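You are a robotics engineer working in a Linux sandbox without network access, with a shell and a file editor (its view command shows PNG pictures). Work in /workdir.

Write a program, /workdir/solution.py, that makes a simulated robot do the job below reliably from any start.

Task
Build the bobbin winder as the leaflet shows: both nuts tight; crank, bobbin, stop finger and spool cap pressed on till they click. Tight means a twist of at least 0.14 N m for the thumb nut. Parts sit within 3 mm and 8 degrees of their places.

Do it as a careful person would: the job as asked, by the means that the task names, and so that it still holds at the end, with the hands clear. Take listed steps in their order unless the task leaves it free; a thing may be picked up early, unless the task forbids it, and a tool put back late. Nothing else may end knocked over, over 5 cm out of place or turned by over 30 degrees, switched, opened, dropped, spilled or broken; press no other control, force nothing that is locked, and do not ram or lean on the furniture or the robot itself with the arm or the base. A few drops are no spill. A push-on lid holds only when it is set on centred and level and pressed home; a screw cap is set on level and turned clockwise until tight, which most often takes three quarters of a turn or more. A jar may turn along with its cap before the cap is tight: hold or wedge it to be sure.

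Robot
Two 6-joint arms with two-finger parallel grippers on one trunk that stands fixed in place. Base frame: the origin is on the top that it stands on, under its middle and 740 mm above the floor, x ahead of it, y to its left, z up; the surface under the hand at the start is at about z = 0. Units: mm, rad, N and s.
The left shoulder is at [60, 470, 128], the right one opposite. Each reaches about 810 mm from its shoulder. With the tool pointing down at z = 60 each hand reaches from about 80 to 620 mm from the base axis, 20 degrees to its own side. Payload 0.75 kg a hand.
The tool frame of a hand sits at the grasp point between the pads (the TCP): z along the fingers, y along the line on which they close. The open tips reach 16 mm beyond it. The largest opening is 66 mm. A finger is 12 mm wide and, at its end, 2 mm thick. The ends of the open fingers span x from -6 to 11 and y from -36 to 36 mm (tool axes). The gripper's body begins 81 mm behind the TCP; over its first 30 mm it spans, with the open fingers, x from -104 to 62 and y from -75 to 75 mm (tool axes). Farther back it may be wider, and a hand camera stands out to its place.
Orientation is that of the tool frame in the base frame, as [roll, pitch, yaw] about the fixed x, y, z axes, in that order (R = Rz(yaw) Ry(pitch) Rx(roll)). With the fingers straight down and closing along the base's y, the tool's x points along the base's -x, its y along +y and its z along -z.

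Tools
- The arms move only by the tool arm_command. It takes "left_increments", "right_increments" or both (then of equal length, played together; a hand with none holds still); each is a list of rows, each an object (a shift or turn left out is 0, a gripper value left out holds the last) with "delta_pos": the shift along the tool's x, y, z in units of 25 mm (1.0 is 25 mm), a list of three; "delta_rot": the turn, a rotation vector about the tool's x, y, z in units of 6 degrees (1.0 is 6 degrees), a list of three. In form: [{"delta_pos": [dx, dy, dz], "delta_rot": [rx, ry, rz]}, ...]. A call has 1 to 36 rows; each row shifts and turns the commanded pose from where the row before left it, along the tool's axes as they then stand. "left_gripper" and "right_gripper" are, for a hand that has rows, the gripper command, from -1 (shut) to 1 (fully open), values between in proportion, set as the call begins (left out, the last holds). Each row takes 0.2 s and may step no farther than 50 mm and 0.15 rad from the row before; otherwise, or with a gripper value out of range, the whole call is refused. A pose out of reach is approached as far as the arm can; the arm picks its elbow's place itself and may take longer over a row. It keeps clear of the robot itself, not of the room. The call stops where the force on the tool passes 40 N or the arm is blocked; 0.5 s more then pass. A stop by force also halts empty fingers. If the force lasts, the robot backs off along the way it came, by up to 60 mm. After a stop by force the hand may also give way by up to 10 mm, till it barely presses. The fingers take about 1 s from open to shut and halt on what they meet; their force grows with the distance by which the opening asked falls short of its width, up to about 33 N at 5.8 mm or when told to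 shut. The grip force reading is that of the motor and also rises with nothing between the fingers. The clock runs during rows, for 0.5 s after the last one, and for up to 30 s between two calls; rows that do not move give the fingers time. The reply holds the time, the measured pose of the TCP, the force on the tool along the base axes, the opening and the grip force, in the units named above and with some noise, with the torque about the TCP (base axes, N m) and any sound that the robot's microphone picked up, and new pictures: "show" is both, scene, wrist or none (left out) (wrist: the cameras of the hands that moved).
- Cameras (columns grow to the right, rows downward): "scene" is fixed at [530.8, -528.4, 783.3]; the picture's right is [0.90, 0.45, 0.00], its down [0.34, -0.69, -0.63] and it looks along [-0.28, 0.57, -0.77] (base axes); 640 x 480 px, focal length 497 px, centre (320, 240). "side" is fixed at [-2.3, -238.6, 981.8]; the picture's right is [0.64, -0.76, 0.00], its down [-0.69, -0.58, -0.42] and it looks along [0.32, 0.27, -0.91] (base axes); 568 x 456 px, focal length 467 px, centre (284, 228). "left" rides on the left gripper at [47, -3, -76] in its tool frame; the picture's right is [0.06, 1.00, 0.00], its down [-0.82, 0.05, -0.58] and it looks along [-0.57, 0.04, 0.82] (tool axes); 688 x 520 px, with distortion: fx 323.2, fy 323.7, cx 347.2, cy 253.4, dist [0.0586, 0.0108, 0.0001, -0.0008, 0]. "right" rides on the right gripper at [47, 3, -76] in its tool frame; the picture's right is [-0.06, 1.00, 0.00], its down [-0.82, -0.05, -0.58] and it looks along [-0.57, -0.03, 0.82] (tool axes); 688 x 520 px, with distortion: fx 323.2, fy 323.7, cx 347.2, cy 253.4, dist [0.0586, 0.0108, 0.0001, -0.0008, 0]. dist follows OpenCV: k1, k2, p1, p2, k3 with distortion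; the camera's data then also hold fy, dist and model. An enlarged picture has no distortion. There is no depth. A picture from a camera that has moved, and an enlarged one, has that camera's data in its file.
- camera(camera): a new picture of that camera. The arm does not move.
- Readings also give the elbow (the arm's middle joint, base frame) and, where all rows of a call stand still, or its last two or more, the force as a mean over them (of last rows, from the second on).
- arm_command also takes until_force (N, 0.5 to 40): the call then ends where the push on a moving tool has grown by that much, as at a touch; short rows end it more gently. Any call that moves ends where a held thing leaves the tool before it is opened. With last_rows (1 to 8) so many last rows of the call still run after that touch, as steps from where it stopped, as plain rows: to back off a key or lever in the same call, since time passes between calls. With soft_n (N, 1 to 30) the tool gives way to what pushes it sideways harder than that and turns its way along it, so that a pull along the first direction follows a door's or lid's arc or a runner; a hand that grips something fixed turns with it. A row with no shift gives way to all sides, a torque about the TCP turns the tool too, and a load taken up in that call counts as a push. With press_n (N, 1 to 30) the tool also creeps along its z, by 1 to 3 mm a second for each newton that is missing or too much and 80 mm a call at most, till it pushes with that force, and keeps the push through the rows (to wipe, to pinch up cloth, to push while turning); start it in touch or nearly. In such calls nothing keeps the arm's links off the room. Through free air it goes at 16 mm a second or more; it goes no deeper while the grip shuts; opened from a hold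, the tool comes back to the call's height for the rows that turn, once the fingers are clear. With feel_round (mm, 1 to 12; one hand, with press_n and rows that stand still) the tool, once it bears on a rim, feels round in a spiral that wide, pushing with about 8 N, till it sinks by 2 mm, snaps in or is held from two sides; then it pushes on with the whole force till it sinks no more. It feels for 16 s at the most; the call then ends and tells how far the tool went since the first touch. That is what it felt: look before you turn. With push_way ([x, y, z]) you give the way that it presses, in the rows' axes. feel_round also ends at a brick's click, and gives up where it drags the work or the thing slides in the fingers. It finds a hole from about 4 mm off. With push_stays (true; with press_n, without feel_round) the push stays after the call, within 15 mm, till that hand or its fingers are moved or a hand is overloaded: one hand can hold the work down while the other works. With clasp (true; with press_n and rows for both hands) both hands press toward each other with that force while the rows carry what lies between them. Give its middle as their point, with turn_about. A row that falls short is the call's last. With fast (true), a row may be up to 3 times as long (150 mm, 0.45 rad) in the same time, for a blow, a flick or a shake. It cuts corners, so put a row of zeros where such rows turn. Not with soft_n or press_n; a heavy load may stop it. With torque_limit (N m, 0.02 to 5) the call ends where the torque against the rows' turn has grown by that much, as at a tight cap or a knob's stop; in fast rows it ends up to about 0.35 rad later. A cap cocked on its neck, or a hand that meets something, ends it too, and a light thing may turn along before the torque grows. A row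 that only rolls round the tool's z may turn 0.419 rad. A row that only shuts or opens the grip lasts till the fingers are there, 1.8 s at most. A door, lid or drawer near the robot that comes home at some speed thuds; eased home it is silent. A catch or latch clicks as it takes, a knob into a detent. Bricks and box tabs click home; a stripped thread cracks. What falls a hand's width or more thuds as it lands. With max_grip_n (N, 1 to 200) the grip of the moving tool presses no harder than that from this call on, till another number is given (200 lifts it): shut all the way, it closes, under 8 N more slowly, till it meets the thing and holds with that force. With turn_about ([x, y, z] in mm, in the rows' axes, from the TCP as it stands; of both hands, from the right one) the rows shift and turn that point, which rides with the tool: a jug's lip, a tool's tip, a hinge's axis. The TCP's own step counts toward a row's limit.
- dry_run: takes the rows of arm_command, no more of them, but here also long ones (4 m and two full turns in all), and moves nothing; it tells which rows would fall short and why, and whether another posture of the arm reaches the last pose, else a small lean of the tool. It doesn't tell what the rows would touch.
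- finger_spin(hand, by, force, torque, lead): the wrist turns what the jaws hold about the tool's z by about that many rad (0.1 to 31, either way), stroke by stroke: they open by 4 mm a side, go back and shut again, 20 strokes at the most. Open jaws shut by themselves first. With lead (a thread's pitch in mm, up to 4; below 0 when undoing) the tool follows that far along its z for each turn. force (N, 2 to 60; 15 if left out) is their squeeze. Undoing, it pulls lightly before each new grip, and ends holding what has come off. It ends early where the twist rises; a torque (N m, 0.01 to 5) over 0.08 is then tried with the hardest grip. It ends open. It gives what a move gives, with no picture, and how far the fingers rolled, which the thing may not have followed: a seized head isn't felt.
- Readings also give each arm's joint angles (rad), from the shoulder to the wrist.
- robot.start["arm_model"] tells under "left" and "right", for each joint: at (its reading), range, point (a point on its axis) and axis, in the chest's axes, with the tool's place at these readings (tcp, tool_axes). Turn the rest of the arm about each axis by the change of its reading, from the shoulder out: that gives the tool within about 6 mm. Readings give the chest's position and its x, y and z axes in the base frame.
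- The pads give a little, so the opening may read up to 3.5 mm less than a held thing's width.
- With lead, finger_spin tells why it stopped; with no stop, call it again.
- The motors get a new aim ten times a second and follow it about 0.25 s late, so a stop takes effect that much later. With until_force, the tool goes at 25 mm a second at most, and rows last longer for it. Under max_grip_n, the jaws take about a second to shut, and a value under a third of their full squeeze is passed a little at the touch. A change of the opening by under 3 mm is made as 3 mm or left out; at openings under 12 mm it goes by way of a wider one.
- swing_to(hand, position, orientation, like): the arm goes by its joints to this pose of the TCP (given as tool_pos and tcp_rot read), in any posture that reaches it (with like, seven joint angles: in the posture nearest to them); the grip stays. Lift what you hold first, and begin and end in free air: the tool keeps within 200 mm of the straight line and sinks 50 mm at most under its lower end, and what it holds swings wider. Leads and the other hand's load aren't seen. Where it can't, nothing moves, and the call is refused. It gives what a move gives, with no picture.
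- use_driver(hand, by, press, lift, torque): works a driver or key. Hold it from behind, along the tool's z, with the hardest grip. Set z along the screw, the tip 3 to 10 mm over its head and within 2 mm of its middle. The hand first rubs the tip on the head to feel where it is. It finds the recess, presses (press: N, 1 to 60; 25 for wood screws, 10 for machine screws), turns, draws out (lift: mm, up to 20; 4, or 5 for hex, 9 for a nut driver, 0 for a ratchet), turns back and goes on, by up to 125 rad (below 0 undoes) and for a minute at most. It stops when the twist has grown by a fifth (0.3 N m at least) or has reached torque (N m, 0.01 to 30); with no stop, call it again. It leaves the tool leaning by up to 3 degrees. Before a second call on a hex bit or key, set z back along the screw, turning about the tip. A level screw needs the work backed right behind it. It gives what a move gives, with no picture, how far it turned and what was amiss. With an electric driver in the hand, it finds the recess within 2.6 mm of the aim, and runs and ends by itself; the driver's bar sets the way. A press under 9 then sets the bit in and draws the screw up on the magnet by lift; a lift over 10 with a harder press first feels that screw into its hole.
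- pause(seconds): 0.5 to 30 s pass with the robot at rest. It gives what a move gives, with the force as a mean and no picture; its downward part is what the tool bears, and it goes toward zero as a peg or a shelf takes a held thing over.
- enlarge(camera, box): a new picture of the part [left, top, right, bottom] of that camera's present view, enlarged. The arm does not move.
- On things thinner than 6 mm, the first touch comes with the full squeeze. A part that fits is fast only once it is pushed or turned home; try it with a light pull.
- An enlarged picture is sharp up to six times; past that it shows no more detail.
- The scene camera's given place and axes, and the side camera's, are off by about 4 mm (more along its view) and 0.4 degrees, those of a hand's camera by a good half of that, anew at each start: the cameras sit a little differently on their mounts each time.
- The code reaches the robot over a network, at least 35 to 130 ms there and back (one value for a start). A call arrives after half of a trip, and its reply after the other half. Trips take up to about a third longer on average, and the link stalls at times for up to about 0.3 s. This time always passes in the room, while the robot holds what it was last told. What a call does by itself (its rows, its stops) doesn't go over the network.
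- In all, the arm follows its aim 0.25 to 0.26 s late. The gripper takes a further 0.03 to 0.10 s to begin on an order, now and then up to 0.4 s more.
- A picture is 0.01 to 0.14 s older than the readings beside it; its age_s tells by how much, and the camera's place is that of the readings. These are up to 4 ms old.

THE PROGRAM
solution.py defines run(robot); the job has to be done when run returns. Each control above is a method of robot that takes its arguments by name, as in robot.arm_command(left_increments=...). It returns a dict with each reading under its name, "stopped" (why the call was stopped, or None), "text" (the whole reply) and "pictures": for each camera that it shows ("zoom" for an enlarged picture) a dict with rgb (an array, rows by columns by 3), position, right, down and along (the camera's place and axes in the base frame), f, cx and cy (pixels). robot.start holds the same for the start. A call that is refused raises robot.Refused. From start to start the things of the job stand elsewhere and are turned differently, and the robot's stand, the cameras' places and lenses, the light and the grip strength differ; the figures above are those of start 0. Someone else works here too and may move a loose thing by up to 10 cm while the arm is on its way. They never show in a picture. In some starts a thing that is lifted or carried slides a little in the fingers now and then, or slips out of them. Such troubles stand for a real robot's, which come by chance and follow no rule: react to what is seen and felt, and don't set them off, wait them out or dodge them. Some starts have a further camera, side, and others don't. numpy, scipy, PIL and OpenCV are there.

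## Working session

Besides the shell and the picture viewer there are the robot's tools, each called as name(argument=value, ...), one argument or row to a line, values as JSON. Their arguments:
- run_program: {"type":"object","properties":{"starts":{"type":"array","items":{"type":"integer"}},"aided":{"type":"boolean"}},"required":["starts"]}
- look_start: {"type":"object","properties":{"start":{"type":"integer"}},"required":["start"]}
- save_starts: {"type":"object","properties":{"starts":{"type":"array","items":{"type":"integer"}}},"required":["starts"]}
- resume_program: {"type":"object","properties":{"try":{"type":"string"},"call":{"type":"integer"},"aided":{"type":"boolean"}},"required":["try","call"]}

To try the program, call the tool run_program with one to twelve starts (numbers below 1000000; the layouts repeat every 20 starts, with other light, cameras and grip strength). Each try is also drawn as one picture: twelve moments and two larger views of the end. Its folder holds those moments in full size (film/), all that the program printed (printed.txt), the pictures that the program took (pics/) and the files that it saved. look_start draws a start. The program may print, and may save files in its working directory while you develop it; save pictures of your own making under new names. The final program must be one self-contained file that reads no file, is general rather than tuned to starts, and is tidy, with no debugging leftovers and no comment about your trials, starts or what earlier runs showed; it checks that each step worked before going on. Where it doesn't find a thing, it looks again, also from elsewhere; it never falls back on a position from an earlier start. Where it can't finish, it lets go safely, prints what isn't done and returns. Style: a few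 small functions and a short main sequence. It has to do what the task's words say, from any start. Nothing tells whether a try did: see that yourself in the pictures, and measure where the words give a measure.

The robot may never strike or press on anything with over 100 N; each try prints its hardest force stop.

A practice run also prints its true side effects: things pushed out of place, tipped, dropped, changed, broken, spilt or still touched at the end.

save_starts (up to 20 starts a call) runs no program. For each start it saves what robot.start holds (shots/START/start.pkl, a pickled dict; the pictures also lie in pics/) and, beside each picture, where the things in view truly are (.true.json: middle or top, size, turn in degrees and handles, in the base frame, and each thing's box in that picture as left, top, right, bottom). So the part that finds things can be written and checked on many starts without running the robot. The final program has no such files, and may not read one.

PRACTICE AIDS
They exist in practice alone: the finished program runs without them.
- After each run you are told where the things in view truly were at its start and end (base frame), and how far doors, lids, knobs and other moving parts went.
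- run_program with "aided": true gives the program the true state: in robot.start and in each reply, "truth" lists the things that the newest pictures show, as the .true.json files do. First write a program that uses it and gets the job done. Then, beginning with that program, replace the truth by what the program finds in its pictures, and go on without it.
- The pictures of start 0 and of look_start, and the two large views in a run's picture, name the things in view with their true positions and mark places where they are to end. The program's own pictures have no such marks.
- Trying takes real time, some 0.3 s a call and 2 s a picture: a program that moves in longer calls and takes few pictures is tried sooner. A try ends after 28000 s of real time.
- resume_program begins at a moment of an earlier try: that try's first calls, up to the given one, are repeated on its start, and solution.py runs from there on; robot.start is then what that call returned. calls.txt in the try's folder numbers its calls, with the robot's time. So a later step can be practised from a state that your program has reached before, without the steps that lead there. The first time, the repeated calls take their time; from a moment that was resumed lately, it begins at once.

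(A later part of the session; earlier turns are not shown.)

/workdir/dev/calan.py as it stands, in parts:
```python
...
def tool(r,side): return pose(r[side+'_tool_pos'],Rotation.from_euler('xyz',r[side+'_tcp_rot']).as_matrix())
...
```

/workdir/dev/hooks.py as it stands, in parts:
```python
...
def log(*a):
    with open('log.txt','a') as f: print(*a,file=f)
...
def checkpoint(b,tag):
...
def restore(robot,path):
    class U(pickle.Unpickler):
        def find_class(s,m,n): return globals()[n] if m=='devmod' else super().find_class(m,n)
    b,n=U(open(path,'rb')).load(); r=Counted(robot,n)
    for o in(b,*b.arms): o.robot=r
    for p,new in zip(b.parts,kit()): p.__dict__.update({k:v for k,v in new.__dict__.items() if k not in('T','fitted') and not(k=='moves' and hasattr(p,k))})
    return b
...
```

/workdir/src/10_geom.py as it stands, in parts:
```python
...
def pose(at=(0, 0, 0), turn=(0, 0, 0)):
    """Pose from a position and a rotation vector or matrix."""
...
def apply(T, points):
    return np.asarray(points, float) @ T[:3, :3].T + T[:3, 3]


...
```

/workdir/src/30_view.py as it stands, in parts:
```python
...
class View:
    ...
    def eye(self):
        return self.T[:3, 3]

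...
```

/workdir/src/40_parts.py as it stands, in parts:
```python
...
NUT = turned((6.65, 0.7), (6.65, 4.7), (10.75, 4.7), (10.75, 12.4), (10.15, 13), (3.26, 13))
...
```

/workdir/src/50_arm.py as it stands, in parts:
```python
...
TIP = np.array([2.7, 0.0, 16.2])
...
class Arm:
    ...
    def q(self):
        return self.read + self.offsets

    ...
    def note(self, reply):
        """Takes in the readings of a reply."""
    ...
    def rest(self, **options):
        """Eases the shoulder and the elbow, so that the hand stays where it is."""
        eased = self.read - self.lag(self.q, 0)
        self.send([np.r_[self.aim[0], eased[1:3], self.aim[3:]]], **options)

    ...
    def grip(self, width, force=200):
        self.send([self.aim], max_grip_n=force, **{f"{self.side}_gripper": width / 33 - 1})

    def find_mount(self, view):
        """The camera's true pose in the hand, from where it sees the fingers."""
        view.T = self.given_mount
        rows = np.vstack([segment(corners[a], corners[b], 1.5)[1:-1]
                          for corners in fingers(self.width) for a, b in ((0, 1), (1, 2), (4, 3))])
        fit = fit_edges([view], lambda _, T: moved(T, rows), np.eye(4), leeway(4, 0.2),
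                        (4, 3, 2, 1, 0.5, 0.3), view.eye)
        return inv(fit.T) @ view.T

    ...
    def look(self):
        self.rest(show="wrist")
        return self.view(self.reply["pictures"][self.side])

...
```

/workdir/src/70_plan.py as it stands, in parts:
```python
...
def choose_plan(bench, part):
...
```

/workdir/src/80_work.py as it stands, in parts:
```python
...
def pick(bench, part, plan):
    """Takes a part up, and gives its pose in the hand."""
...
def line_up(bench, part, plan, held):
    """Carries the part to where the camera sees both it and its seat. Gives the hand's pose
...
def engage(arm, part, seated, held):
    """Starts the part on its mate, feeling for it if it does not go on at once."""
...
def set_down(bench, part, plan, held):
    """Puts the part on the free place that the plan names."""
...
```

```bash
cd /workdir && cat src/60_calib.py src/70_plan.py
```

```text
# ------------------------------------------------------------------ learning the arms' errors

def tints(view):
    """The picture's colours as shares of the table's colour."""
    rgb = cv2.GaussianBlur(view.rgb, (0, 0), 0.8)
    some = rgb[::4, ::4][~view.blind[::4, ::4]]
    light = some.sum(1)
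    return rgb / np.median(some[light > 0.75 * np.percentile(light, 70)], axis=0)


def spot_base(view):
    """A first pose of the base from its green patch, or None."""
    r, g, b = np.moveaxis(tints(view), -1, 0)
    green = ((g > 1.2 * r + 0.01) & (g > 0.92 * b) & (g < 0.8) & ~view.blind).astype(np.uint8)
    patches = [view.on_level(c[:, 0], 14)[:, :2].astype(np.float32)
               for c in cv2.findContours(green, cv2.RETR_EXTERNAL, cv2.CHAIN_APPROX_NONE)[0]]
    patches = [p for p in patches if 60 < p[:, 0].mean() < 460 and abs(p[:, 1].mean()) < 300]
    patch = max(patches, key=cv2.contourArea, default=None)
    if patch is None or cv2.contourArea(patch) < 4000:
        return None
    centre, size, angle = cv2.minAreaRect(patch)
    return upright(*centre, 0, (np.radians(angle) + np.pi / 2 * (size[0] < size[1])) % np.pi - np.pi / 2)


def fit_base(view, guesses, scales):
    """The best fit of the bare base to a view whose camera may be far off."""
    fits = []
    for T in guesses:
        T = fit_edges([view], lambda v, T: v.edges(BASE[:1], T, 2), T, leeway(10, 4), scales, view.eye).T
        fits.append(fit_edges([view], lambda v, T: v.edges(BASE, T, 1), T, leeway(5, 2),
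                              (2, 1.5, 1, 0.5, 0.3), view.eye))
    return max(fits, key=lambda fit: fit.share)


def reconcile(arms, sights, base):
    """Sets the arms' joint offsets so that all sights agree on one base, and gives its pose."""
    def misses(p):
        placed, out = upright(p[0], p[1], 0, p[2]), [p[3:] / 0.03]
        for arm, read, seen, weight in sights:
            offsets = p[3:].reshape(2, 6)[arms.index(arm)]
            out.append(weight @ gap(arm.chain(read + offsets)[0] @ arm.mount, placed @ seen))
        return np.concatenate(out)

    start = np.r_[base[:2, 3], yaw_of(base), arms[0].offsets, arms[1].offsets]
    p = least_squares(misses, start, x_scale="jac", loss="soft_l1", f_scale=2).x
    arms[0].offsets, arms[1].offsets = p[3:].reshape(2, 6)
    return upright(p[0], p[1], 0, p[2])


def sight_of(arm, view, fit):
    spread = fit.spread + leeway(0.5, 0.1) ** 2
    return arm, arm.read, inv(fit.T) @ view.T, np.linalg.cholesky(np.linalg.inv(spread)).T


UNKNOWN = [(FIXTURES + [block(250, 0, 400, 700, 0, 95)], np.eye(4))]


def park(arm, things=UNKNOWN):
    arm.sync()
    travel(arm, hand_at((300, 380 * arm.sign, 170), 0), things)


def first_sight(arm):
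    """Looks for the base from high above till its whole shape fits."""
    spots = [(250, 0), (150, 0), (350, 0), (250, 120 * arm.sign)] * 3
    target, yaw = spots.pop(0), 0.0
    for _ in range(10):
        arm.go(arm.viewpoint(np.r_[target, 16], 340, yaw, 0.1, -0.4 * arm.sign))
        view = arm.look()
        guess = spot_base(view)
        if guess is not None:
            fit = fit_base(view, [guess, guess @ upright(0, 0, 0, np.pi)], (6, 4, 3))
            if fit.share > 0.68:
                return sight_of(arm, view, fit), fit.T
        if guess is None or norm(guess[:2, 3] - target) < 15:
            target = spots.pop(0)
        else:
            target, yaw = guess[:2, 3], yaw_of(guess)
    raise Trouble("the base was not found")


def calibrate(arms):
    """Finds the base, and by looking at it from several postures the arms' joint offsets."""
    sights = []
    for arm in arms:
        sight, base = first_sight(arm)
        sights.append(sight)
        base = reconcile(arms, sights, base)
        for distance, yaw, lean, roll in ((210, 0, -0.1, 0.1), (230, 0.9, -0.45, 0), (290, 1.6, -0.55, 0),
                                          (220, 1.2, 0, 0), (220, -0.5, -0.1, 0.3), (200, 0.2, 0.1, 0)):
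            T = arm.viewpoint(apply(base, (0, 0, 16)), distance, -yaw * arm.sign, lean, -roll * arm.sign)
            if arm.posture(T) is not None:
                arm.go(T)
                view = arm.look()
                fit = fit_base(view, [base], (4, 3))
                if fit.share > 0.68:
                    sights.append(sight_of(arm, view, fit))
                    base = reconcile(arms, sights, base)
        park(arm)
    return base

# ------------------------------------------------------------------ choosing arm, grasp and goal

# The grasp is the hand's pose in the part's frame. The goal is the part's pose: in the base's
# frame if it is the seat, else at a free place on the table.
Plan = namedtuple("Plan", "arm grasp goal seated")
ALL_WAYS = np.arange(24) * np.pi / 12


def opening(width):
    return min(width + 14, 66)


def grasps(part, leans):
    """Grasps that lean so far from the part's axis."""
    yaws = ACROSS if part.lying else part.yaws or ALL_WAYS
    return [hand_at(part.hold[:3], yaw, lean) @ pose((0, 0, 5 - 2 * part.lying))
            for lean in leans for yaw in yaws]


def cheapest(options):
    """The pair of cost and option with the least cost; the option is None if none is possible."""
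    cost, option = min(options, key=lambda pair: pair[0], default=(np.inf, None))
    return cost, option if cost < np.inf else None


class Room:
    """Tells how easily an arm can have its hand at a pose on a part."""

    def __init__(self, bench, part):
        self.reliefs = [Relief(bench.things(part), margin) for margin in (0, 4, 10)]
        self.points = hand_cloud(opening(part.hold[3]))

    def cost(self, arm, T, rise=45):
        depths = [relief.depth(apply(T, self.points)) - 2 for relief in self.reliefs]
        q = arm.posture(T) if depths[0] < 0 else None
        if q is None or arm.posture(lifted(T, rise)) is None:
            return np.inf
        awkward = 0.1 * abs(q[5]) + abs(q[3]) + 3 * max(0.8 - q[2], 0) + 3 * max(-0.4 - q[1], 0)
        return awkward + 3 * (depths[1] > 0) + 0.7 * (depths[2] > 0)

    def takes(self, arm, T, grasps):
        return [(self.cost(arm, T @ grasp), grasp) for grasp in grasps]

    def puts(self, arm, grasp, goals, rise=45):
        return [(self.cost(arm, goal @ grasp, rise), goal) for goal in goals]


def direct_plan(bench, part, room):
    """The best way to take a standing part straight to its seat, and its cost."""
    best = np.inf, None
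    seats = [bench.base @ part.seat @ upright(0, 0, 0, yaw) for yaw in ([0] if part.yaws else ALL_WAYS)]
    for lean in [] if part.lying else [0] if part.shape is NUT else [0, -0.15, 0.15, -0.3, 0.3]:
        for arm in bench.arms if best[0] > 8 * abs(lean) + 0.5 else []:
            takes = room.takes(arm, part.T, grasps(part, [lean]))
            for cost, grasp in takes if part.yaws else [cheapest(takes)]:
                more, goal = cheapest(room.puts(arm, grasp, seats, part.lead + 30) if cost < np.inf else [])
                if goal is not None:
                    plan = Plan(arm, grasp, inv(bench.base) @ goal, True)
                    best = cheapest([best, (cost + more + 8 * abs(lean), plan)])
    return best


def free_places(bench, part):
    """Clear places on the table in easy reach of the arm nearest to the part's seat."""
    seat = (bench.base @ part.seat)[:3, 3]
    shoulder = min((arm.shoulder for arm in bench.arms), key=lambda point: norm(point - seat))
    relief = Relief(bench.things(part), norm(part.points[:, :2], axis=1).max() + 20)
    places = [np.array([x, y, 0.0]) for x in range(60, 440, 20) for y in range(-400, 401, 20)]
    places = [p for p in places if 250 < norm((p - shoulder)[:2]) < 540 and relief.depth(p[None]) <= 0]
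    return sorted(places, key=lambda p: norm(p - part.T[:3, 3]) + norm(p - seat) + 0.7 * norm(p - shoulder))


def staged_plan(bench, part, room):
    """A way to stand the part on a better place, or else to lay it down ready for that."""
    raising = grasps(part, (-0.75, 0.75))
    groups = [raising, grasps(part, (-1.57, 1.57)), grasps(part, (-1.25, 1.25, -1.9, 1.9))]
    if not part.lying:
        groups = [grasps(part, {-lean, lean}) for lean in (0, 0.15, 0.3, 0.45, 0.6, 0.75)]
    places = free_places(bench, part)[:120:3]
    for tight, group, arm in ((t, g, a) for t in (2.5, 6) for g in groups for a in bench.arms):
        cost, grasp = cheapest(room.takes(arm, part.T, group))
        stands = not part.lying or group is raising
        attitude = np.eye(4) if stands else pose(-part.T[:3, 3] * (1, 1, 0)) @ part.T
        for place in places if cost < tight else []:
            goals = [pose(place, yaw * UP) @ attitude for yaw in ALL_WAYS[::2]]
            if not stands:
                goals = [goal for goal in goals if cheapest(room.takes(arm, goal, raising))[0] < 1]
            cost, goal = cheapest(room.puts(arm, grasp, goals))
            if cost < 2.5:
                return Plan(arm, grasp, goal, False)
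    return None


def choose_plan(bench, part):
    room = Room(bench, part)
    cost, plan = direct_plan(bench, part, room)
    if cost > 4 and part.stands_alone and not (plan and part.moves):
        plan = staged_plan(bench, part, room) or plan
    if plan is None:
        raise Trouble(f"the {part.name} is out of reach")
    return plan
```

```bash
cd /workdir && cat src/80_work.py dev/hooks.py dev/m_two.py dev/build.py
```

```text
# ------------------------------------------------------------------ taking and putting


class Bench:
    """The robot, and what is known of the things on the table."""

    def __init__(self, robot):
        self.robot, self.arms = robot, [Arm(robot, side) for side in ("right", "left")]
        self.parts, self.rests, self.base = kit(), [], None

    def things(self, *without):
        """Everything that stands in the way, as pairs of shape and pose."""
        parts = [(part.shape, self.base @ part.seat if part.fitted else part.T)
                 for part in self.parts if part not in without and (part.fitted or part.T is not None)]
        return [(FIXTURES, np.eye(4)), (BASE + LEAFLET, self.base), *self.rests, *parts]


def around(part, T, margin):
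    return np.vstack([apply(T, part.points) + (x, y, 0) for x in (-margin, margin) for y in (-margin, margin)])


def sight_part(bench, arm, part):
    """Measures closely where a part lies under the hand."""
    view = arm.zoom(arm.look(), around(part, part.T, 10))
    others = [thing for thing in bench.things(part)[2:] if norm(thing[1][:2, 3] - part.T[:2, 3]) < 70]

    def edges(view, T):
        return view.edges(part.shape, T, 0.5, others)

    turns = np.linspace(-3, 3, 7) / norm(part.points[:, :2], axis=1).max() if part.yaws else [0]
    guesses = [nudged(part.T, np.r_[0, 0, z, 0, 0, turn]) for z in (-3, 0, 3) for turn in turns]
    T, score = best_match(view, edges, guesses, 11)
    free = leeway(2, 3 if part.lying else (0.5, 0.5, 3 * bool(part.yaws)))
    fit = fit_edges([view], edges, T, free, (1, 0.5, 0.25, 0.12))
    log(part.name, 'seen', bench.robot.n, gap(fit.T, part.T) * DEG, 'score %.2f share %.2f' % (score, fit.share)); save(f'{bench.robot.n:03d}_seen', view, [edges(view, fit.T)[::2]]); rec('seen', part.name, view, fit.T)  #dev
    if score < 0.35 or fit.share < 0.5:
        part.T = None
        raise Trouble(f"the {part.name} is not where it was")
    part.T = fit.T


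def sight_held(bench, arm, part, held, wide):
    """The part's pose in the hand, measured afresh."""
    view = arm.zoom(wide, apply(arm.hand @ held, part.points))
    T, axes = arm.hand @ held, arm.hand[:3, :3]

    def edges(view, T):
        return view.edges(part.shape, T, 0.4)

    free = np.kron(np.eye(2), axes) @ leeway((1, 0.5, 0.7), (0.5, 1.5, bool(part.yaws)))
    fit = fit_edges([view], edges, T, free, (1, 0.5, 0.25, 0.12), apply(arm.hand, TIP - (0, 0, 5)))
    log('  held', bench.robot.n, gap(inv(arm.hand) @ fit.T, held) * DEG, 'tilt %.1f share %.2f' % (tilt_of(fit.T) * 57.3, fit.share), 'pinch', apply(inv(arm.hand) @ fit.T, (0, 0, part.pinch))); save(f'{bench.robot.n:03d}_held', view, [edges(view, fit.T)[::2]]); rec('held', part.name, view, fit.T, hand=arm.hand)  #dev
    return inv(arm.hand) @ fit.T


def pick(bench, part, plan):
    """Takes a part up, and gives its pose in the hand."""
    arm = plan.arm
    for other in bench.arms:
        if other is not arm and not other.parked:
            park(other, bench.things())
    arm.sync()
    width = part.hold[3]
    arm.grip(opening(width))
    tips = apply(part.T @ plan.grasp, TIP)[2]
    rise = max(apply(part.T, part.points)[:, 2].max() - tips + 12, 30)
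    travel(arm, lifted(part.T @ plan.grasp, rise), bench.things())
    sight_part(bench, arm, part)
    T = part.T @ plan.grasp
    arm.go(lifted(T, rise - 6), lifted(T, 14), pace=8)
    arm.hover(T, TIP, 6, 0.9)
    arm.sink(T[2, 3], firmest=3)
    arm.rest()
    arm.grip(0, part.force)
    log('  grasp', gap(arm.hand, T) * DEG, 'width', arm.width)  #dev
    if not -4 < arm.width - width < 1.5:
        raise Trouble(f"the fingers missed the {part.name}")
    held = inv(arm.hand) @ part.T
    held = pose((0, -apply(held @ plan.grasp, TIP)[1], 0)) @ held
    held = sight_held(bench, arm, part, held, arm.look())
    arm.go(lifted(arm.hand, 22), pace=5, free=False)
    return held


def sight_base(bench, arm, part, held, wide):
    """The base's pose as this hand's camera sees it round the part's seat."""
    spot = apply(bench.base, (*part.seat[:2, 3], part.entry))
    box = np.array([(x, y, z) for x in (-32, 32) for y in (-32, 32) for z in (-25, 0)])
    view = arm.zoom(wide, spot + box)
    shapes = [(BASE, np.eye(4))] + [(other.shape, other.seat) for other in bench.parts if other.fitted]

    def edges(view, T):
        placed = [(shape, T @ seat) for shape, seat in shapes]
        hiding = [(part.shape, arm.hand @ held), (BASE[1:], placed[0][1])] + placed[1:]
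        return np.vstack([view.edges(shape, at, 0.7, [h for h in hiding if h[1] is not at])
                          for shape, at in placed])

    fit = fit_edges([view, wide], edges, bench.base, leeway(3, 0.5), (2, 1, 0.5, 0.25, 0.15), spot)
    log('  base', bench.robot.n, np.r_[apply(fit.T @ inv(bench.base), spot) - spot, gap(fit.T, bench.base)[3:]] * DEG, 'share %.2f' % fit.share); save(f'{bench.robot.n:03d}_base', view, [edges(view, fit.T)[::2]]); rec('base', part.name, view, fit.T)  #dev
    return fit.T


def line_up(bench, part, plan, held):
    """Carries the part to where the camera sees both it and its seat. Gives the hand's pose
    with the part seated, and the part's pose in the hand."""
    arm, things, load = plan.arm, bench.things(part), apply(held, part.points)
    T = lifted(bench.base @ plan.goal @ inv(held), part.lead + 12)
    aside = min(norm(part.points[:, :2], axis=1).max(), 27) + 8
    beside = pose(-aside * unit(T[:3, 0] * (1, 1, 0))) @ T
    points = apply(beside, np.vstack([load, hand_cloud(arm.width)]))
    beside = within_reach(arm, lifted(beside, max(Relief(things, 6).depth(points) + 8, 0)))
    travel(arm, beside, things, load)
    wide = arm.look()
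    held = sight_held(bench, arm, part, held, wide)
    seated = sight_base(bench, arm, part, held, wide) @ plan.goal @ inv(held)
    arm.go(lifted(seated, max(beside[2, 3] - seated[2, 3], part.lead + 14)), pace=8)
    return seated, held


def engage(arm, part, seated, held):
    """Starts the part on its mate, feeling for it if it does not go on at once."""
    entry = lifted(seated, part.lead)
    arm.hover(entry, held[:3, 3], 5, 0.45)
    def st(tag): log('  ', tag, arm.robot.n, np.r_[apply(arm.hand, held[:3, 3]) - apply(entry, held[:3, 3]), gap(arm.hand, entry)[3:]] * DEG, 'F', arm.force, 'w', arm.width)  #dev
    engage.st = st  #dev
    went = arm.sink(entry[2, 3] - 4.5, 1.8)
    st('engage')  #dev
    return went


def feel(arm, part, seated):
    arm.send([arm.aim], press_n=6, feel_round=3, push_way=(-arm.hand[2, :3]).tolist())
    engage.st('felt')  #dev
    return arm.hand[2, 3] < seated[2, 3] + part.lead - 2.7


def let_go(arm, width):
    arm.rest()
    arm.grip(width)
    arm.go(lifted(arm.hand, 40), pace=6, free=False)


def set_down(bench, part, plan, held):
    """Puts the part on the free place that the plan names."""
    arm, width = plan.arm, part.hold[3]
    travel(arm, lifted(plan.goal @ inv(held), 25), bench.things(part), apply(held, part.points))
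    held = sight_held(bench, arm, part, held, arm.look())
    T = plan.goal @ inv(held)
    arm.hover(T, TIP, 6, 2)
    arm.sink(T[2, 3] - 5, firmest=3.5)
    part.T, part.moves = arm.hand @ held, part.moves + 1
    log('  set down', gap(part.T, plan.goal) * DEG, arm.force)  #dev
    let_go(arm, opening(width))
# dev only: call counting, tracing, checkpoints
import pickle, time, os, sys
np.set_printoptions(precision=2, suppress=True, linewidth=220)
DEG=np.array([1,1,1,57.3,57.3,57.3])
class Counted:
    def __init__(s,robot,n=0): s.__dict__.update(r=robot,n=n,start=robot.start,Refused=robot.Refused,truth={},clock=0); s.keep(robot.start)
    def keep(s,out):
        for t in out.get('truth',[]): s.truth[t['name']]=t
        s.clock=out.get('clock',s.clock)
    def __getattr__(s,k):
        f=getattr(s.r,k)
        def g(**kw):
            s.n+=1; out=f(**kw); s.keep(out)
            if out.get('stopped') or k in('finger_spin',) or 'hear' in out.get('text','') or 'sound' in out.get('text',''): log('   call',s.n,k,'|',' / '.join(l for l in out['text'].split('\n') if not l.startswith(('left_','right_','chest'))))
            return out
        return g
def log(*a):
    with open('log.txt','a') as f: print(*a,file=f)
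def overlay(view,rowsets,scale=1,box=None,gamma=.8):
    im=(255*np.clip(view.rgb/190,0,1)**gamma).astype(np.uint8)[...,::-1].copy()
    im[view.blind,0]=np.minimum(im[view.blind,0].astype(int)+40,255)
    for rows,col in zip(rowsets,[(255,0,255),(0,255,255),(255,255,0),(0,0,255)]*9):
        for p in view.pixels(rows[:,:3]): cv2.circle(im,tuple((p*16).astype(int)),11,col,-1,cv2.LINE_AA,4)
    return im
def checkpoint(b,tag):
    import types; m=sys.modules['devmod']=types.ModuleType('devmod')
    for k,v in list(globals().items()):
        if isinstance(v,type) and v.__module__ in(__name__,'devmod'): v.__module__='devmod'; setattr(m,k,v)
    r=b.robot
    for o in(b,*b.arms): o.robot=None
    for a in b.arms: a.reply={k:v for k,v in a.reply.items() if k!='pictures'}
    pickle.dump((b,r.n),open(f'cp_{tag}.pkl','wb')); log('CHECKPOINT',tag,r.n,'clock',r.clock)
    for o in(b,*b.arms): o.robot=r
def restore(robot,path):
    class U(pickle.Unpickler):
        def find_class(s,m,n): return globals()[n] if m=='devmod' else super().find_class(m,n)
    b,n=U(open(path,'rb')).load(); r=Counted(robot,n)
    for o in(b,*b.arms): o.robot=r
    for p,new in zip(b.parts,kit()): p.__dict__.update({k:v for k,v in new.__dict__.items() if k not in('T','fitted') and not(k=='moves' and hasattr(p,k))})
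    return b
def save(name,view,rowsets): cv2.imwrite(f'{name}.jpg',overlay(view,rowsets))
def rec(tag,name,view,T,**k):
    d=dict(view.__dict__); d['rgb']=d['rgb'].astype(np.float16); d['grains']={}
    pickle.dump((tag,name,d,T,k),open('rec.pkl','ab'))
def truth_pose(t):
    c=np.array(t['centre']); T=upright(c[0],c[1],t['foot_top_z'][0],np.radians(t['yaw']))
    if t['name']=='stop finger': T=T@upright(0,8.5,0,-np.pi/2)
    if t['name']=='crank': T=upright(*c[:2],0,np.radians(t['yaw']))@(pose((-15.5,14.5,9),(np.pi/2,0,0)) if t['tilt']>45 else pose((-15.5,0,0)))
    return T
JL=[]
def truths(b,p):
    b.robot.camera(camera='scene') if False else None
    t=b.robot.truth.get(p.name); return t
def setup(robot):
    b=Bench(robot); truth=list(robot.start['truth'])
    for a in b.arms: park(a)
    b.base=calibrate(b.arms)
    truth=list({(t['name'],*t['centre']):t for t in truth+list(robot.truth.values())}.values())
    for p in b.parts:
        t=next(t for t in truth if t['name']==p.name); truth.remove(t); p.T=truth_pose(t)
        if p.name=='bridge plate': b.rests.append((PLATE_REST,lifted(p.T,-12)))
        if p.name=='thread guide': b.rests.append((PIN_REST,lifted(p.T,-8)))
    return b
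def tell(b,arm,part):
    arm.look()
    for t in arm.reply.get('truth',[]):
        if t['name']==part.name: log('  truth',t['centre'],t['foot_top_z'],t['tilt'],t['yaw'])
def text(arm): return [l for l in arm.reply['text'].split('\n') if not l.startswith(('left_','right_','chest'))]
def one(b,part):
    for k in range(6):
        try:
            t0=time.process_time(); plan=choose_plan(b,part); arm=plan.arm
            log('PLAN',part.name,arm.side,'%.1fs'%(time.process_time()-t0),'seated' if plan.seated else plan.goal[:3,3],'yaw %.0f %.0f lean %.0f'%((yaw_of(part.T@plan.grasp)*57.3+180)%360,(yaw_of(plan.goal@plan.grasp)*57.3+180)%360,180-tilt_of(plan.grasp)*57.3))
            held=pick(b,part,plan)
            if plan.seated: break
            set_down(b,part,plan,held); tell(b,arm,part)
        except Trouble as e:
            log('TROUBLE',e); let_go(arm,opening(part.width))
            if part.T is None: part.T=truth_pose(b.robot.truth[part.name])
    seated,held=line_up(b,part,plan,held)
    went=engage(arm,part,seated,held)
    if part.shape is NUT:
        for k in range(3):
            arm.note(b.robot.finger_spin(hand=arm.side,by=31,force=20,torque=.2,lead=1.5)); engage.st('spun'); tell(b,arm,part)
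        arm.sync()
    else:
        if not went and not part.clicks: went=feel(arm,part,seated)
        for d in((3,6,9,12,15) if part.clicks else (3,)):
            arm.go(lifted(seated,-d),pace=4,free=False); engage.st('down %d lead %.1f'%(d,part.lead))
            if 'click' in arm.reply['text']: log(text(arm)); break
    let_go(arm,opening(part.width)); part.fitted=True; tell(b,arm,part)
def run(robot):
    res=open('/workdir/dev/resume.txt').read().split()
    b=restore(robot,res[0]) if res else setup(Counted(robot))
    if not res: checkpoint(b,'cal')
    try:
        for i in([int(x) for x in res[1:]] or range(15)):
            part=b.parts[i]
            if not part.fitted: one(b,part); checkpoint(b,str(i))
    finally: pickle.dump(JL,open('jl.pkl','wb'))
"""python3 dev/build.py [devmain.py ...]: concatenates src (+ hooks + dev mains) into solution.py; lines ending in #dev are dropped from the final build"""
import glob,sys,re
s=''.join(open(f).read() for f in sorted(glob.glob('/workdir/src/*.py')))
if sys.argv[1:]: s+='\n'+open('/workdir/dev/hooks.py').read()+''.join('\n'+open(f).read() for f in sys.argv[1:])
else: s=re.sub(r'.*#dev\n','',s)
compile(s,'solution.py','exec'); open('/workdir/solution.py','w').write(s); print(len(s.split('\n')),'lines')
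```

```bash
cd /workdir && cat runs/022_start0/log.txt | tail -40; ls runs/022_start0 runs/022_start0/film; tail -15 runs/022_start0/calls.txt | cut -c1-250
```

```text
      sink left 0.3 beyond 0.3 [-1.6 -0.6  3.2]
  grasp [-0.55  0.99  0.16  0.2  -0.01  0.08] width 20.7
  held 342 [-0.45 -0.05  1.01 -0.03 -0.07  0.  ] tilt 0.0 share 0.89 pinch [ 1.98 -0.07 12.26]
  held 346 [-0.04 -0.01  0.05  0.01 -0.05 -0.  ] tilt 0.3 share 0.88 pinch [ 1.95 -0.08 12.32]
      hover z 5.4 [-1.38 -0.18 -0.05]
      sink left 6.3 beyond 2.3 [-0.2 -0.4  6.7]
      sink left 6.2 beyond 3.4 [-3.7 -5.7  7.7]
      sink left 6.2 beyond 3.9 [-3.3 -1.3  9.4]
  set down [-0.69  1.45  1.1   0.32 -0.24  0.13] [-3.3 -1.3  9.4]
  truth [316.0, -222.0, 7.0] [0.0, 13.0] 0 -90.0
  truth [266.0, -340.0, 7.0] [0.0, 13.0] 0 145.0
PLAN thumb nut right 0.8s seated yaw 45 75 lean -0
thumb nut seen 360 [-0.18 -0.42  1.76 -0.19  0.07  0.  ] score 0.86 share 0.84
      hover z 5.0 [-1.32  0.54 -0.43]
      hover z 5.2 [-0.96  0.7  -0.39]
      hover z 5.5 [-0.1   0.79 -0.47]
      sink left 0.2 beyond 0.2 [-2.8 -1.7  3.3]
  grasp [ 0.43  1.42  0.46  0.43 -0.28 -0.23] width 20.4
  held 370 [ 0.13  0.03  1.12 -0.03  0.24  0.  ] tilt 0.0 share 0.90 pinch [ 4.19  0.03 12.74]
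  held 374 [-0.09  0.02  0.11 -0.09 -0.17 -0.  ] tilt 0.5 share 0.90 pinch [ 4.13  0.04 12.85]
  base 375 [ 0.67  1.08 -0.09 -0.    0.26  0.1 ] share 0.77
      hover z 5.0 [-0.43 -0.   -0.3 ]
      sink left 5.4 beyond 3.9 [-3.9 -8.7  6.7]
      sink left 1.6 beyond 3.9 [-3.2 -9.   4.8]
   engage 380 [-0.66 -0.6  -2.91 -0.46  0.22 -0.18] F [-3.2 -9.   4.8] w 20.4
   call 381 finger_spin | clock: 672.2 / fingers rolled: 2.793 / strokes: 3 / stopped: the grip shut on nothing
   spun 381 [-12.86  -5.54 -26.33  -3.07   1.71 -41.85] F [-5.6 -6.1  2. ] w 28.9
  truth [210.0, -105.0, 54.0] [48.0, 61.0] 0 153.0
  truth [266.0, -340.0, 7.0] [0.0, 13.0] 0 145.0
   call 383 finger_spin | clock: 698.2 / fingers rolled: 0.262 / strokes: 1 / stopped: the grip shut on nothing
   spun 383 [-28.37   1.85 -33.94  -1.14   2.59 -86.73] F [0.5 1.8 1.5] w 0.0
  truth [211.0, -105.0, 54.0] [48.0, 61.0] 0 -141.0
  truth [266.0, -340.0, 7.0] [0.0, 13.0] 0 145.0
   call 385 finger_spin | clock: 701.0 / fingers rolled: 0.0 / strokes: 0 / stopped: the jaws are shut, and hold nothing
   spun 385 [-28.27   2.4  -33.24  -1.03   2.65 -86.74] F [-0.8 -0.1 -3.3] w 0.0
  truth [211.0, -105.0, 54.0] [48.0, 61.0] 0 -141.0
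  truth [266.0, -340.0, 7.0] [0.0, 13.0] 0 145.0
  truth [211.0, -105.0, 54.0] [48.0, 61.0] 0 -141.0
  truth [266.0, -340.0, 7.0] [0.0, 13.0] 0 145.0
CHECKPOINT 5 391 clock 707.5
runs/022_start0:
331_seen.jpg
342_held.jpg
346_held.jpg
360_seen.jpg
370_held.jpg
374_held.jpg
375_base.jpg
calls.txt
cp_5.pkl
film
film.png
jl.pkl
log.txt
pics
printed.txt
rec.pkl
solution.py

runs/022_start0/film:
00_483s.png
01_511s.png
02_511s.png
03_540s.png
04_540s.png
05_569s.png
06_569s.png
07_600s.png
08_600s.png
09_672s.png
10_672s.png
11_708s.png
377 602.0 s arm_command
378 602.8 s arm_command
379 604.3 s arm_command
380 605.9 s arm_command
381 672.2 s finger_spin
382 673.5 s arm_command
383 698.2 s finger_spin
384 699.0 s arm_command
385 701.0 s finger_spin
386 701.9 s arm_command
387 702.7 s swing_to
388 703.4 s arm_command
389 704.6 s arm_command
390 706.8 s arm_command
391 707.5 s arm_command
```

View /workdir/start0/pics/000_scene.png

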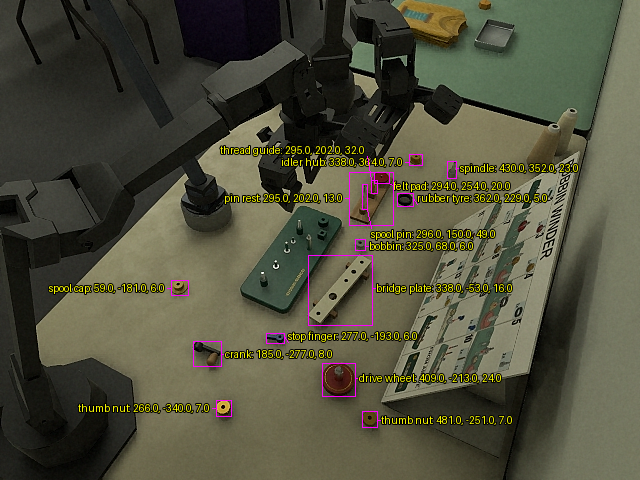

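View /workdir/runs/022_start0/film.png

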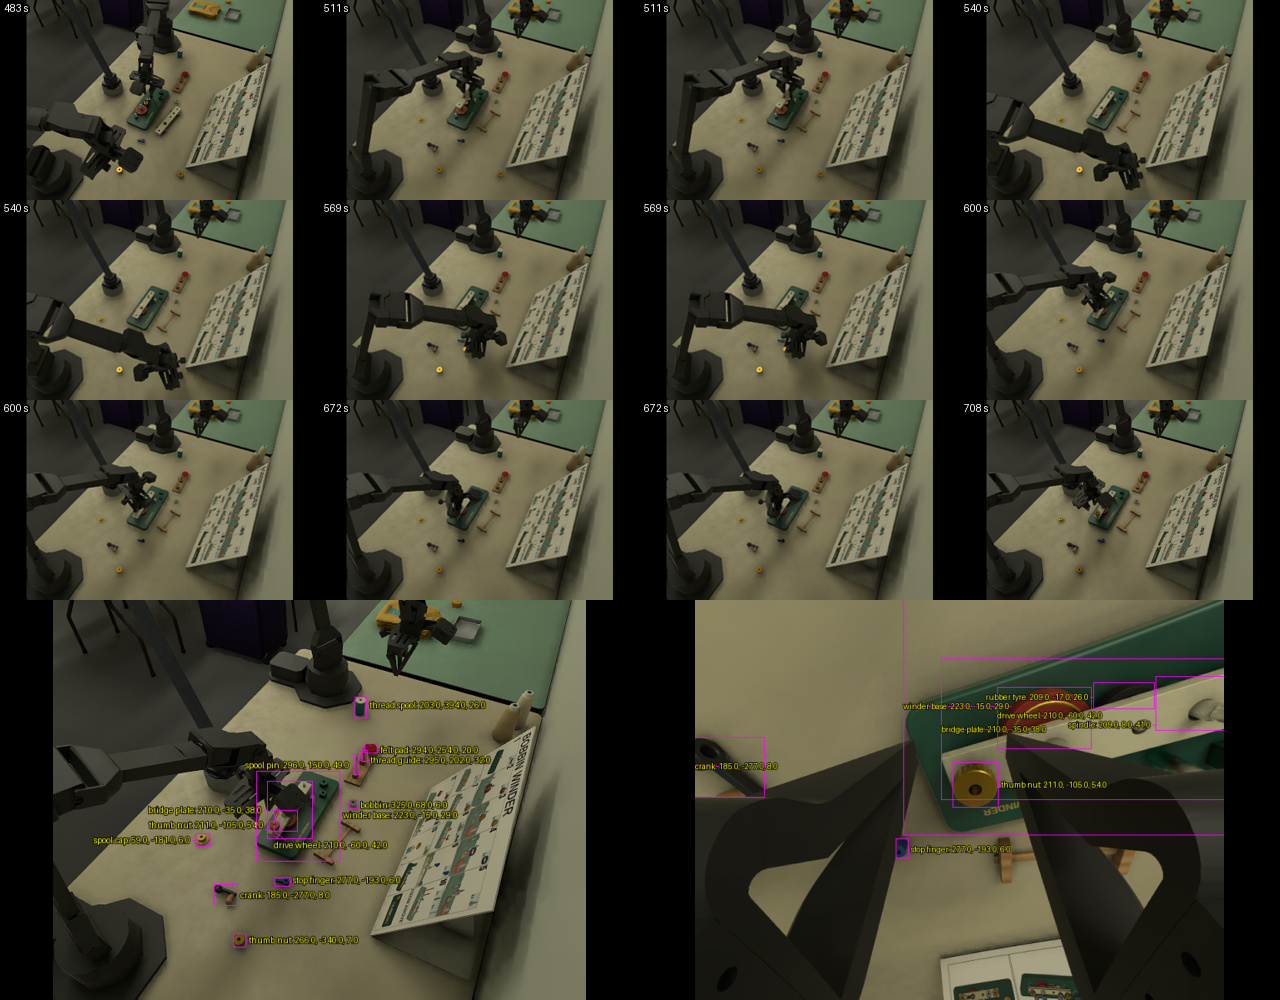

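```bash
cd /workdir && ls runs/022_start0/pics | head -50; cat runs/022_start0/printed.txt | head -30; ls start0 pics | head -40
```

```text
373_right.json
373_right.png
378_right.json
378_right.png
379_zoom.json
379_zoom.png
389_right.json
389_right.png
390_zoom.json
390_zoom.png
393_right.json
393_right.png
394_zoom.json
394_zoom.png
404_right.json
404_right.png
408_right.json
408_right.png
409_zoom.json
409_zoom.png
418_right.json
418_right.png
419_zoom.json
419_zoom.png
422_right.json
422_right.png
423_zoom.json
423_zoom.png
424_zoom.json
424_zoom.png
433_right.json
433_right.png
435_right.json
435_right.png
437_right.json
437_right.png
442_right.json
442_right.png
pics:

start0:
pics
```

```bash
cd /workdir && python3 - <<'E'
import re
s=open('src/50_arm.py').read()
s=s.replace('''    def find_mount(self, view):''','''    def roll(self, angle, pace=0.4, **options):
        """Turns the wrist alone, clockwise as the hand sees it, and tells whether it was stopped."""
        count = int(abs(angle) / pace) + 1
        rows = [{"delta_rot": [0, 0, angle / count / np.radians(6)]}] * count
        self.aim = self.aim + np.eye(6)[5] * angle * np.sign(self.axes[5] @ self.tool[:3, 2])
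        self.note(self.robot.arm_command(**{f"{self.side}_increments": rows}, **options))
        return bool(self.reply["stopped"])

    def find_mount(self, view):''')
open('src/50_arm.py','w').write(s)
s=open('src/70_plan.py').read()
s=s.replace('''pose((0, 0, 5 - 2 * part.lying))''','''pose((TIP[0] * (part.shape is NUT), 0, 5 - 2 * part.lying))''')
open('src/70_plan.py','w').write(s)
s=open('dev/hooks.py').read()
s=s.replace("def checkpoint(b,tag):","def checkpoint(b,tag,**extra):\n    b.extra=extra")
open('dev/hooks.py','w').write(s)
E
cat > dev/m_nut.py <<'E'
def nut_truth(arm,at):
    arm.look()
    for t in arm.reply.get('truth',[]):
        if t['name']=='thumb nut' and t['centre'][2]>30 and norm(np.array(t['centre'][:2])-at[:2])<30: log('      truth',t['centre'],t['foot_top_z'],t['tilt'],t['yaw'])
        if t['name']=='winder base': log('      base',t['centre'],t['yaw'])
def run(robot):
    res=open('/workdir/dev/resume.txt').read().split()
    b=restore(robot,res[0]); part=b.parts[int(res[1])]
    if not getattr(b,'extra',None):
        while True:
            plan=choose_plan(b,part); arm=plan.arm; held=pick(b,part,plan)
            if plan.seated: break
            set_down(b,part,plan,held)
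        seated,held=line_up(b,part,plan,held)
        went=engage(arm,part,seated,held)
        checkpoint(b,'eng',side=arm.side,seated=seated,held=held)
    e=b.extra; arm=[a for a in b.arms if a.side==e['side']][0]; seated,held=e['seated'],e['held']
    nut=seated@held; log('limits',arm.limits[5],'q',arm.q,'axis',arm.axes[5]@arm.tool[:3,2])
    def st(tag): log(tag,b.robot.n,'t %.0f'%b.robot.clock,'tip',apply(arm.hand,(0,0,16.2))-nut[:3,3],'q6 %.2f'%arm.q[5],'lag',(arm.read-arm.aim)*1e3,'F',arm.force,'M',arm.reply[arm.side+'_ft_torque'],'w',arm.width,arm.reply[arm.side+'_grasp_force'])
    st('start'); nut_truth(arm,nut[:3,3])
    arm.rest(); st('rested')
    sg=np.sign(arm.axes[5]@arm.tool[:3,2])
    for k in range(6):
        stopped=arm.roll(1.5 if k==0 else 2.6-sg*arm.q[5],torque_limit=.1); st('rolled'); nut_truth(arm,nut[:3,3])
        if stopped: break
        arm.grip(28); st('opened')
        arm.roll(-2.6-sg*arm.q[5]); st('back')
        arm.grip(0,15); st('shut')
E
python3 dev/build.py dev/m_nut.py
```

```text
1216 lines
```

resume_program(
  try="021_start0",
  call=326,
  aided=true,
)

```text
start 0: the program ran to its end; ended at 673 s after 89 calls; force stops 0; side effects: none; picture: runs/023_start0/film.png
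truly, at the start (base frame, mm): drive wheel middle [409.0, -213.0, 24.0], turned -56.0 degrees; idler hub middle [338.0, 364.0, 7.0], turned 83.0 degrees; rubber tyre middle [362.0, 229.0, 5.0], turned -157.0 degrees; spindle middle [430.0, 352.0, 23.0], turned 24.0 degrees; bridge plate middle [338.0, -53.0, 16.0], turned -100.0 degrees; spool pin middle [296.0, 150.0, 49.0], turned -89.0 degrees; felt pad middle [294.0, 254.0, 20.0], turned -89.0 degrees; thread spool middle [203.0, 394.0, 26.0], turned -97.0 degrees; thread guide middle [295.0, 202.0, 32.0], turned -89.0 degrees; thumb nut middle [481.0, -251.0, 7.0], turned 100.0 degrees; thumb nut middle [266.0, -340.0, 7.0], turned 145.0 degrees; crank middle [185.0, -277.0, 8.0], turned 6.0 degrees; bobbin middle [325.0, 68.0, 6.0], turned 76.0 degrees; stop finger middle [277.0, -193.0, 6.0], turned -72.0 degrees; spool cap middle [59.0, -181.0, 6.0], turned -130.0 degrees; pin rest middle [295.0, 202.0, 13.0], turned -89.0 degrees
truly, at the end (base frame, mm): drive wheel middle [206.0, -65.0, 42.0], turned -29.0 degrees; rubber tyre middle [206.0, -22.0, 26.0], turned 150.0 degrees; spindle middle [206.0, 4.0, 41.0], turned -39.0 degrees; bridge plate middle [207.0, -38.0, 38.0], turned -90.0 degrees; spool pin middle [296.0, 150.0, 49.0], turned -89.0 degrees; felt pad middle [294.0, 254.0, 20.0], turned -89.0 degrees; thread spool middle [203.0, 394.0, 26.0], turned -97.0 degrees; thread guide middle [295.0, 202.0, 32.0], turned -89.0 degrees; thumb nut middle [208.0, -98.0, 53.0], turned 171.0 degrees; thumb nut middle [266.0, -340.0, 7.0], turned 145.0 degrees; crank middle [185.0, -277.0, 8.0], turned 6.0 degrees; bobbin middle [325.0, 68.0, 6.0], turned 76.0 degrees; stop finger middle [277.0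, -193.0, 6.0], turned -72.0 degrees; spool cap middle [59.0, -181.0, 6.0], turned -130.0 degrees; winder base middle [220.0, -20.0, 29.0], turned -90.0 degrees; bridge rest middle [339.0, -52.0, 6.0], turned -100.0 degrees
```

```bash
cd /workdir && cat runs/023_start0/log.txt | grep -v "hover z\|sink left" | cut -c1-260
```

```text
thumb nut seen 331 [ 3.2   4.65  1.27  0.19 -0.13 -0.  ] score 0.85 share 0.82
  grasp [-1.26  1.48 -1.42  0.11  0.45  0.17] width 20.7
  held 346 [-0.27  0.05  1.22  0.05  0.32 -0.  ] tilt 0.6 share 0.88 pinch [-0.3   0.02 10.66]
  held 351 [-0.02 -0.01  0.04  0.06 -0.11 -0.  ] tilt 0.4 share 0.86 pinch [-0.3   0.02 10.71]
  set down [ 0.94  0.34  0.96  0.34 -0.38 -0.3 ] [-2.  -2.6 10.7]
thumb nut seen 364 [ 0.38 -0.91  1.69 -0.19 -0.03 -0.  ] score 0.85 share 0.83
  grasp [ 0.02 -0.84 -0.79  0.09  0.07  0.04] width 20.4
  held 372 [ 0.49  0.01  1.15 -0.07  0.45  0.  ] tilt 0.1 share 0.90 pinch [-0.17  0.01 11.56]
  held 376 [-0.1   0.02  0.09 -0.09 -0.2   0.  ] tilt 0.4 share 0.89 pinch [-0.23  0.01 11.65]
  base 377 [ 0.91  0.68 -0.09  0.13  0.28  0.19] share 0.77
   engage 383 [ 0.07  1.53  2.23  0.36 -0.16  0.11] F [-4.  -8.8 10.7] w 20.4
CHECKPOINT eng 383 clock 612.7
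limits [-3.05  3.05] q [ 1.18  0.21  1.81  0.01  1.11 -0.14] axis 0.9999997525088445
start 383 t 613 tip [ 0.05  1.27 19.28] q6 -0.14 lag [ -2.03 -13.75   5.21  -0.96   1.25   0.74] F [-4.  -8.8 10.7] M [-0.03, -0.08, 0.02] w 20.4 33.1
      truth [207.0, -107.0, 60.0] [53.0, 66.0] 2 -60.0
      base [220.0, -20.0, 29.0] -90.0
rested 385 t 614 tip [-0.03  1.78 19.7 ] q6 -0.14 lag [-0.24 18.12 11.6  -3.2   2.56  5.59] F [-1.1 -6.  -3. ] M [0.08, 0.0, 0.01] w 20.4 32.9
rolled 386 t 616 tip [-0.51  2.48 20.06] q6 1.34 lag [ -1.1   17.99  10.49   2.4    2.24 -19.1 ] F [ 0.  -0.1 -0.5] M [-0.25, 0.06, 0.01] w 20.4 33.8
      truth [208.0, -107.0, 60.0] [53.0, 67.0] 3 -145.0
      base [220.0, -20.0, 29.0] -90.0
opened 388 t 617 tip [ 0.33  2.92 20.18] q6 1.35 lag [-1.04 20.52  7.89 -0.87  1.68 -1.62] F [-0.7 -1.8 -0.8] M [-0.11, 0.13, 0.02] w 28.1 0.0
back 389 t 620 tip [ 0.08  3.46 20.68] q6 -2.59 lag [-1.05 19.46  7.64  1.32  0.32 11.01] F [ 0.6 -2.  -1.4] M [-0.01, -0.03, 0.03] w 28.1 0.1
shut 390 t 622 tip [ 0.35  3.16 21.22] q6 -2.59 lag [ 0.43 18.77  6.61 -3.64  2.95  4.66] F [-1.6 -2.5 -3.1] M [0.21, -0.14, 0.01] w 0.0 26.9
rolled 391 t 625 tip [ 0.7   4.11 21.59] q6 2.58 lag [ -1.45  18.78   5.28   0.57   0.49 -10.89] F [-1.9 -2.7 -2.9] M [0.21, -0.06, -0.01] w 0.0 25.8
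      truth [208.0, -98.0, 53.0] [37.0, 68.0] 90 171.0
      base [220.0, -20.0, 29.0] -90.0
opened 393 t 627 tip [ 0.75  4.44 22.03] q6 2.60 lag [ 0.75 19.61  8.14 -3.55  1.68  3.27] F [-0.3 -1.7 -1.7] M [0.02, 0.06, 0.01] w 28.1 0.0
back 394 t 630 tip [ 0.39  5.05 22.51] q6 -2.59 lag [ 0.81 19.54  6.49 -0.89  2.24 11.83] F [ 0.   0.1 -1.8] M [0.06, -0.05, 0.02] w 28.1 0.0
shut 395 t 632 tip [ 1.22  5.08 23.03] q6 -2.60 lag [-0.55 19.09  5.27 -2.03  2.77  1.96] F [ 0.  -0.5 -2.6] M [0.05, -0.04, -0.02] w 0.0 0.0
rolled 396 t 635 tip [ 1.68  5.75 23.11] q6 2.58 lag [ -2.66  18.27   6.23   1.59  -2.1  -15.26] F [-0.2 -1.4 -1.5] M [0.16, -0.08, -0.01] w 0.0 0.1
      truth [208.0, -98.0, 53.0] [37.0, 68.0] 90 171.0
      base [220.0, -20.0, 29.0] -90.0
opened 398 t 637 tip [ 1.91  5.33 23.42] q6 2.59 lag [-2.98 19.06  9.44  0.3   0.07 -5.9 ] F [ 0.2  1.  -1.5] M [-0.02, 0.06, 0.01] w 28.1 0.0
back 399 t 640 tip [ 1.92  5.85 23.84] q6 -2.58 lag [-1.59 19.64  7.07 -1.7   1.33 16.61] F [ 0.4 -0.5 -1.5] M [-0.07, 0.07, -0.02] w 28.1 0.2
shut 400 t 642 tip [ 2.66  6.23 24.48] q6 -2.59 lag [-1.61 18.51  6.42 -4.49 -0.21  0.67] F [ 0.6 -1.3 -0.9] M [-0.05, 0.01, 0.01] w 0.0 26.1
rolled 401 t 646 tip [ 2.33  6.73 24.86] q6 2.59 lag [-1.55 18.56  4.96 -1.92  0.6  -9.65] F [0.4 3.4 0.5] M [-0.24, 0.05, 0.02] w 0.0 25.8
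      truth [208.0, -98.0, 53.0] [37.0, 68.0] 90 171.0
      base [220.0, -20.0, 29.0] -90.0
opened 403 t 648 tip [ 2.46  6.86 25.29] q6 2.60 lag [-0.7  18.63  9.73 -4.03  0.24  0.16] F [ 0.5  1.  -1.8] M [-0.08, 0.09, -0.03] w 28.1 0.1
back 404 t 651 tip [ 2.73  7.73 25.49] q6 -2.59 lag [-0.91 18.78  8.86 -3.29 -2.71  9.86] F [ 0.2 -0.2 -0.7] M [-0.11, 0.09, -0.04] w 28.1 0.1
shut 405 t 653 tip [ 2.83  7.94 25.8 ] q6 -2.60 lag [-0.73 18.75  7.8  -3.75 -2.11  3.25] F [-1.2 -2.1 -2. ] M [0.17, -0.13, 0.01] w 0.0 25.8
rolled 406 t 656 tip [ 2.51  8.57 26.49] q6 2.58 lag [ -0.3   17.8    6.68  -1.74  -2.13 -13.87] F [1.6 3.1 0.6] M [-0.27, 0.05, 0.03] w 0.0 25.3
      truth [208.0, -98.0, 53.0] [37.0, 68.0] 90 171.0
      base [220.0, -20.0, 29.0] -90.0
opened 408 t 658 tip [ 2.3   8.11 26.97] q6 2.59 lag [-0.98 19.28  8.55 -0.26  2.34 -6.05] F [-2.6 -3.9 -3.1] M [0.21, -0.17, 0.02] w 28.1 0.0
back 409 t 661 tip [ 2.92  8.97 27.5 ] q6 -2.58 lag [-0.14 20.31  5.18 -3.43  2.51 14.77] F [-0.7 -3.7 -2.5] M [0.19, -0.06, -0.03] w 28.1 0.0
shut 410 t 663 tip [ 2.91  9.2  27.8 ] q6 -2.59 lag [-0.4  19.28  5.62 -2.36  1.13 -1.02] F [-0.9 -0.6 -1.4] M [0.13, -0.14, -0.03] w 0.0 25.7
rolled 411 t 666 tip [ 2.64  9.93 27.87] q6 2.59 lag [ -1.41  19.27   5.49   2.6   -1.22 -10.08] F [0.8 4.7 0.5] M [-0.22, 0.11, 0.02] w 0.0 25.3
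      truth [208.0, -98.0, 53.0] [37.0, 68.0] 90 171.0
      base [220.0, -20.0, 29.0] -90.0
opened 413 t 668 tip [ 3.09 10.07 28.2 ] q6 2.60 lag [-0.79 18.93  9.75 -0.55 -2.3  -1.05] F [ 1.2  2.4 -1. ] M [-0.12, 0.1, -0.01] w 28.1 0.0
back 414 t 671 tip [ 3.06 10.38 28.79] q6 -2.59 lag [-1.16 18.78  7.83  0.83 -0.58  9.87] F [-1.2 -0.3 -1.2] M [0.0, -0.02, -0.01] w 28.1 0.1
shut 415 t 673 tip [ 3.26 10.58 29.19] q6 -2.61 lag [-1.4  19.06  5.97  0.74  1.05 -6.27] F [-2.3 -3.2 -2.8] M [0.16, -0.15, 0.01] w 0.0 25.2
```

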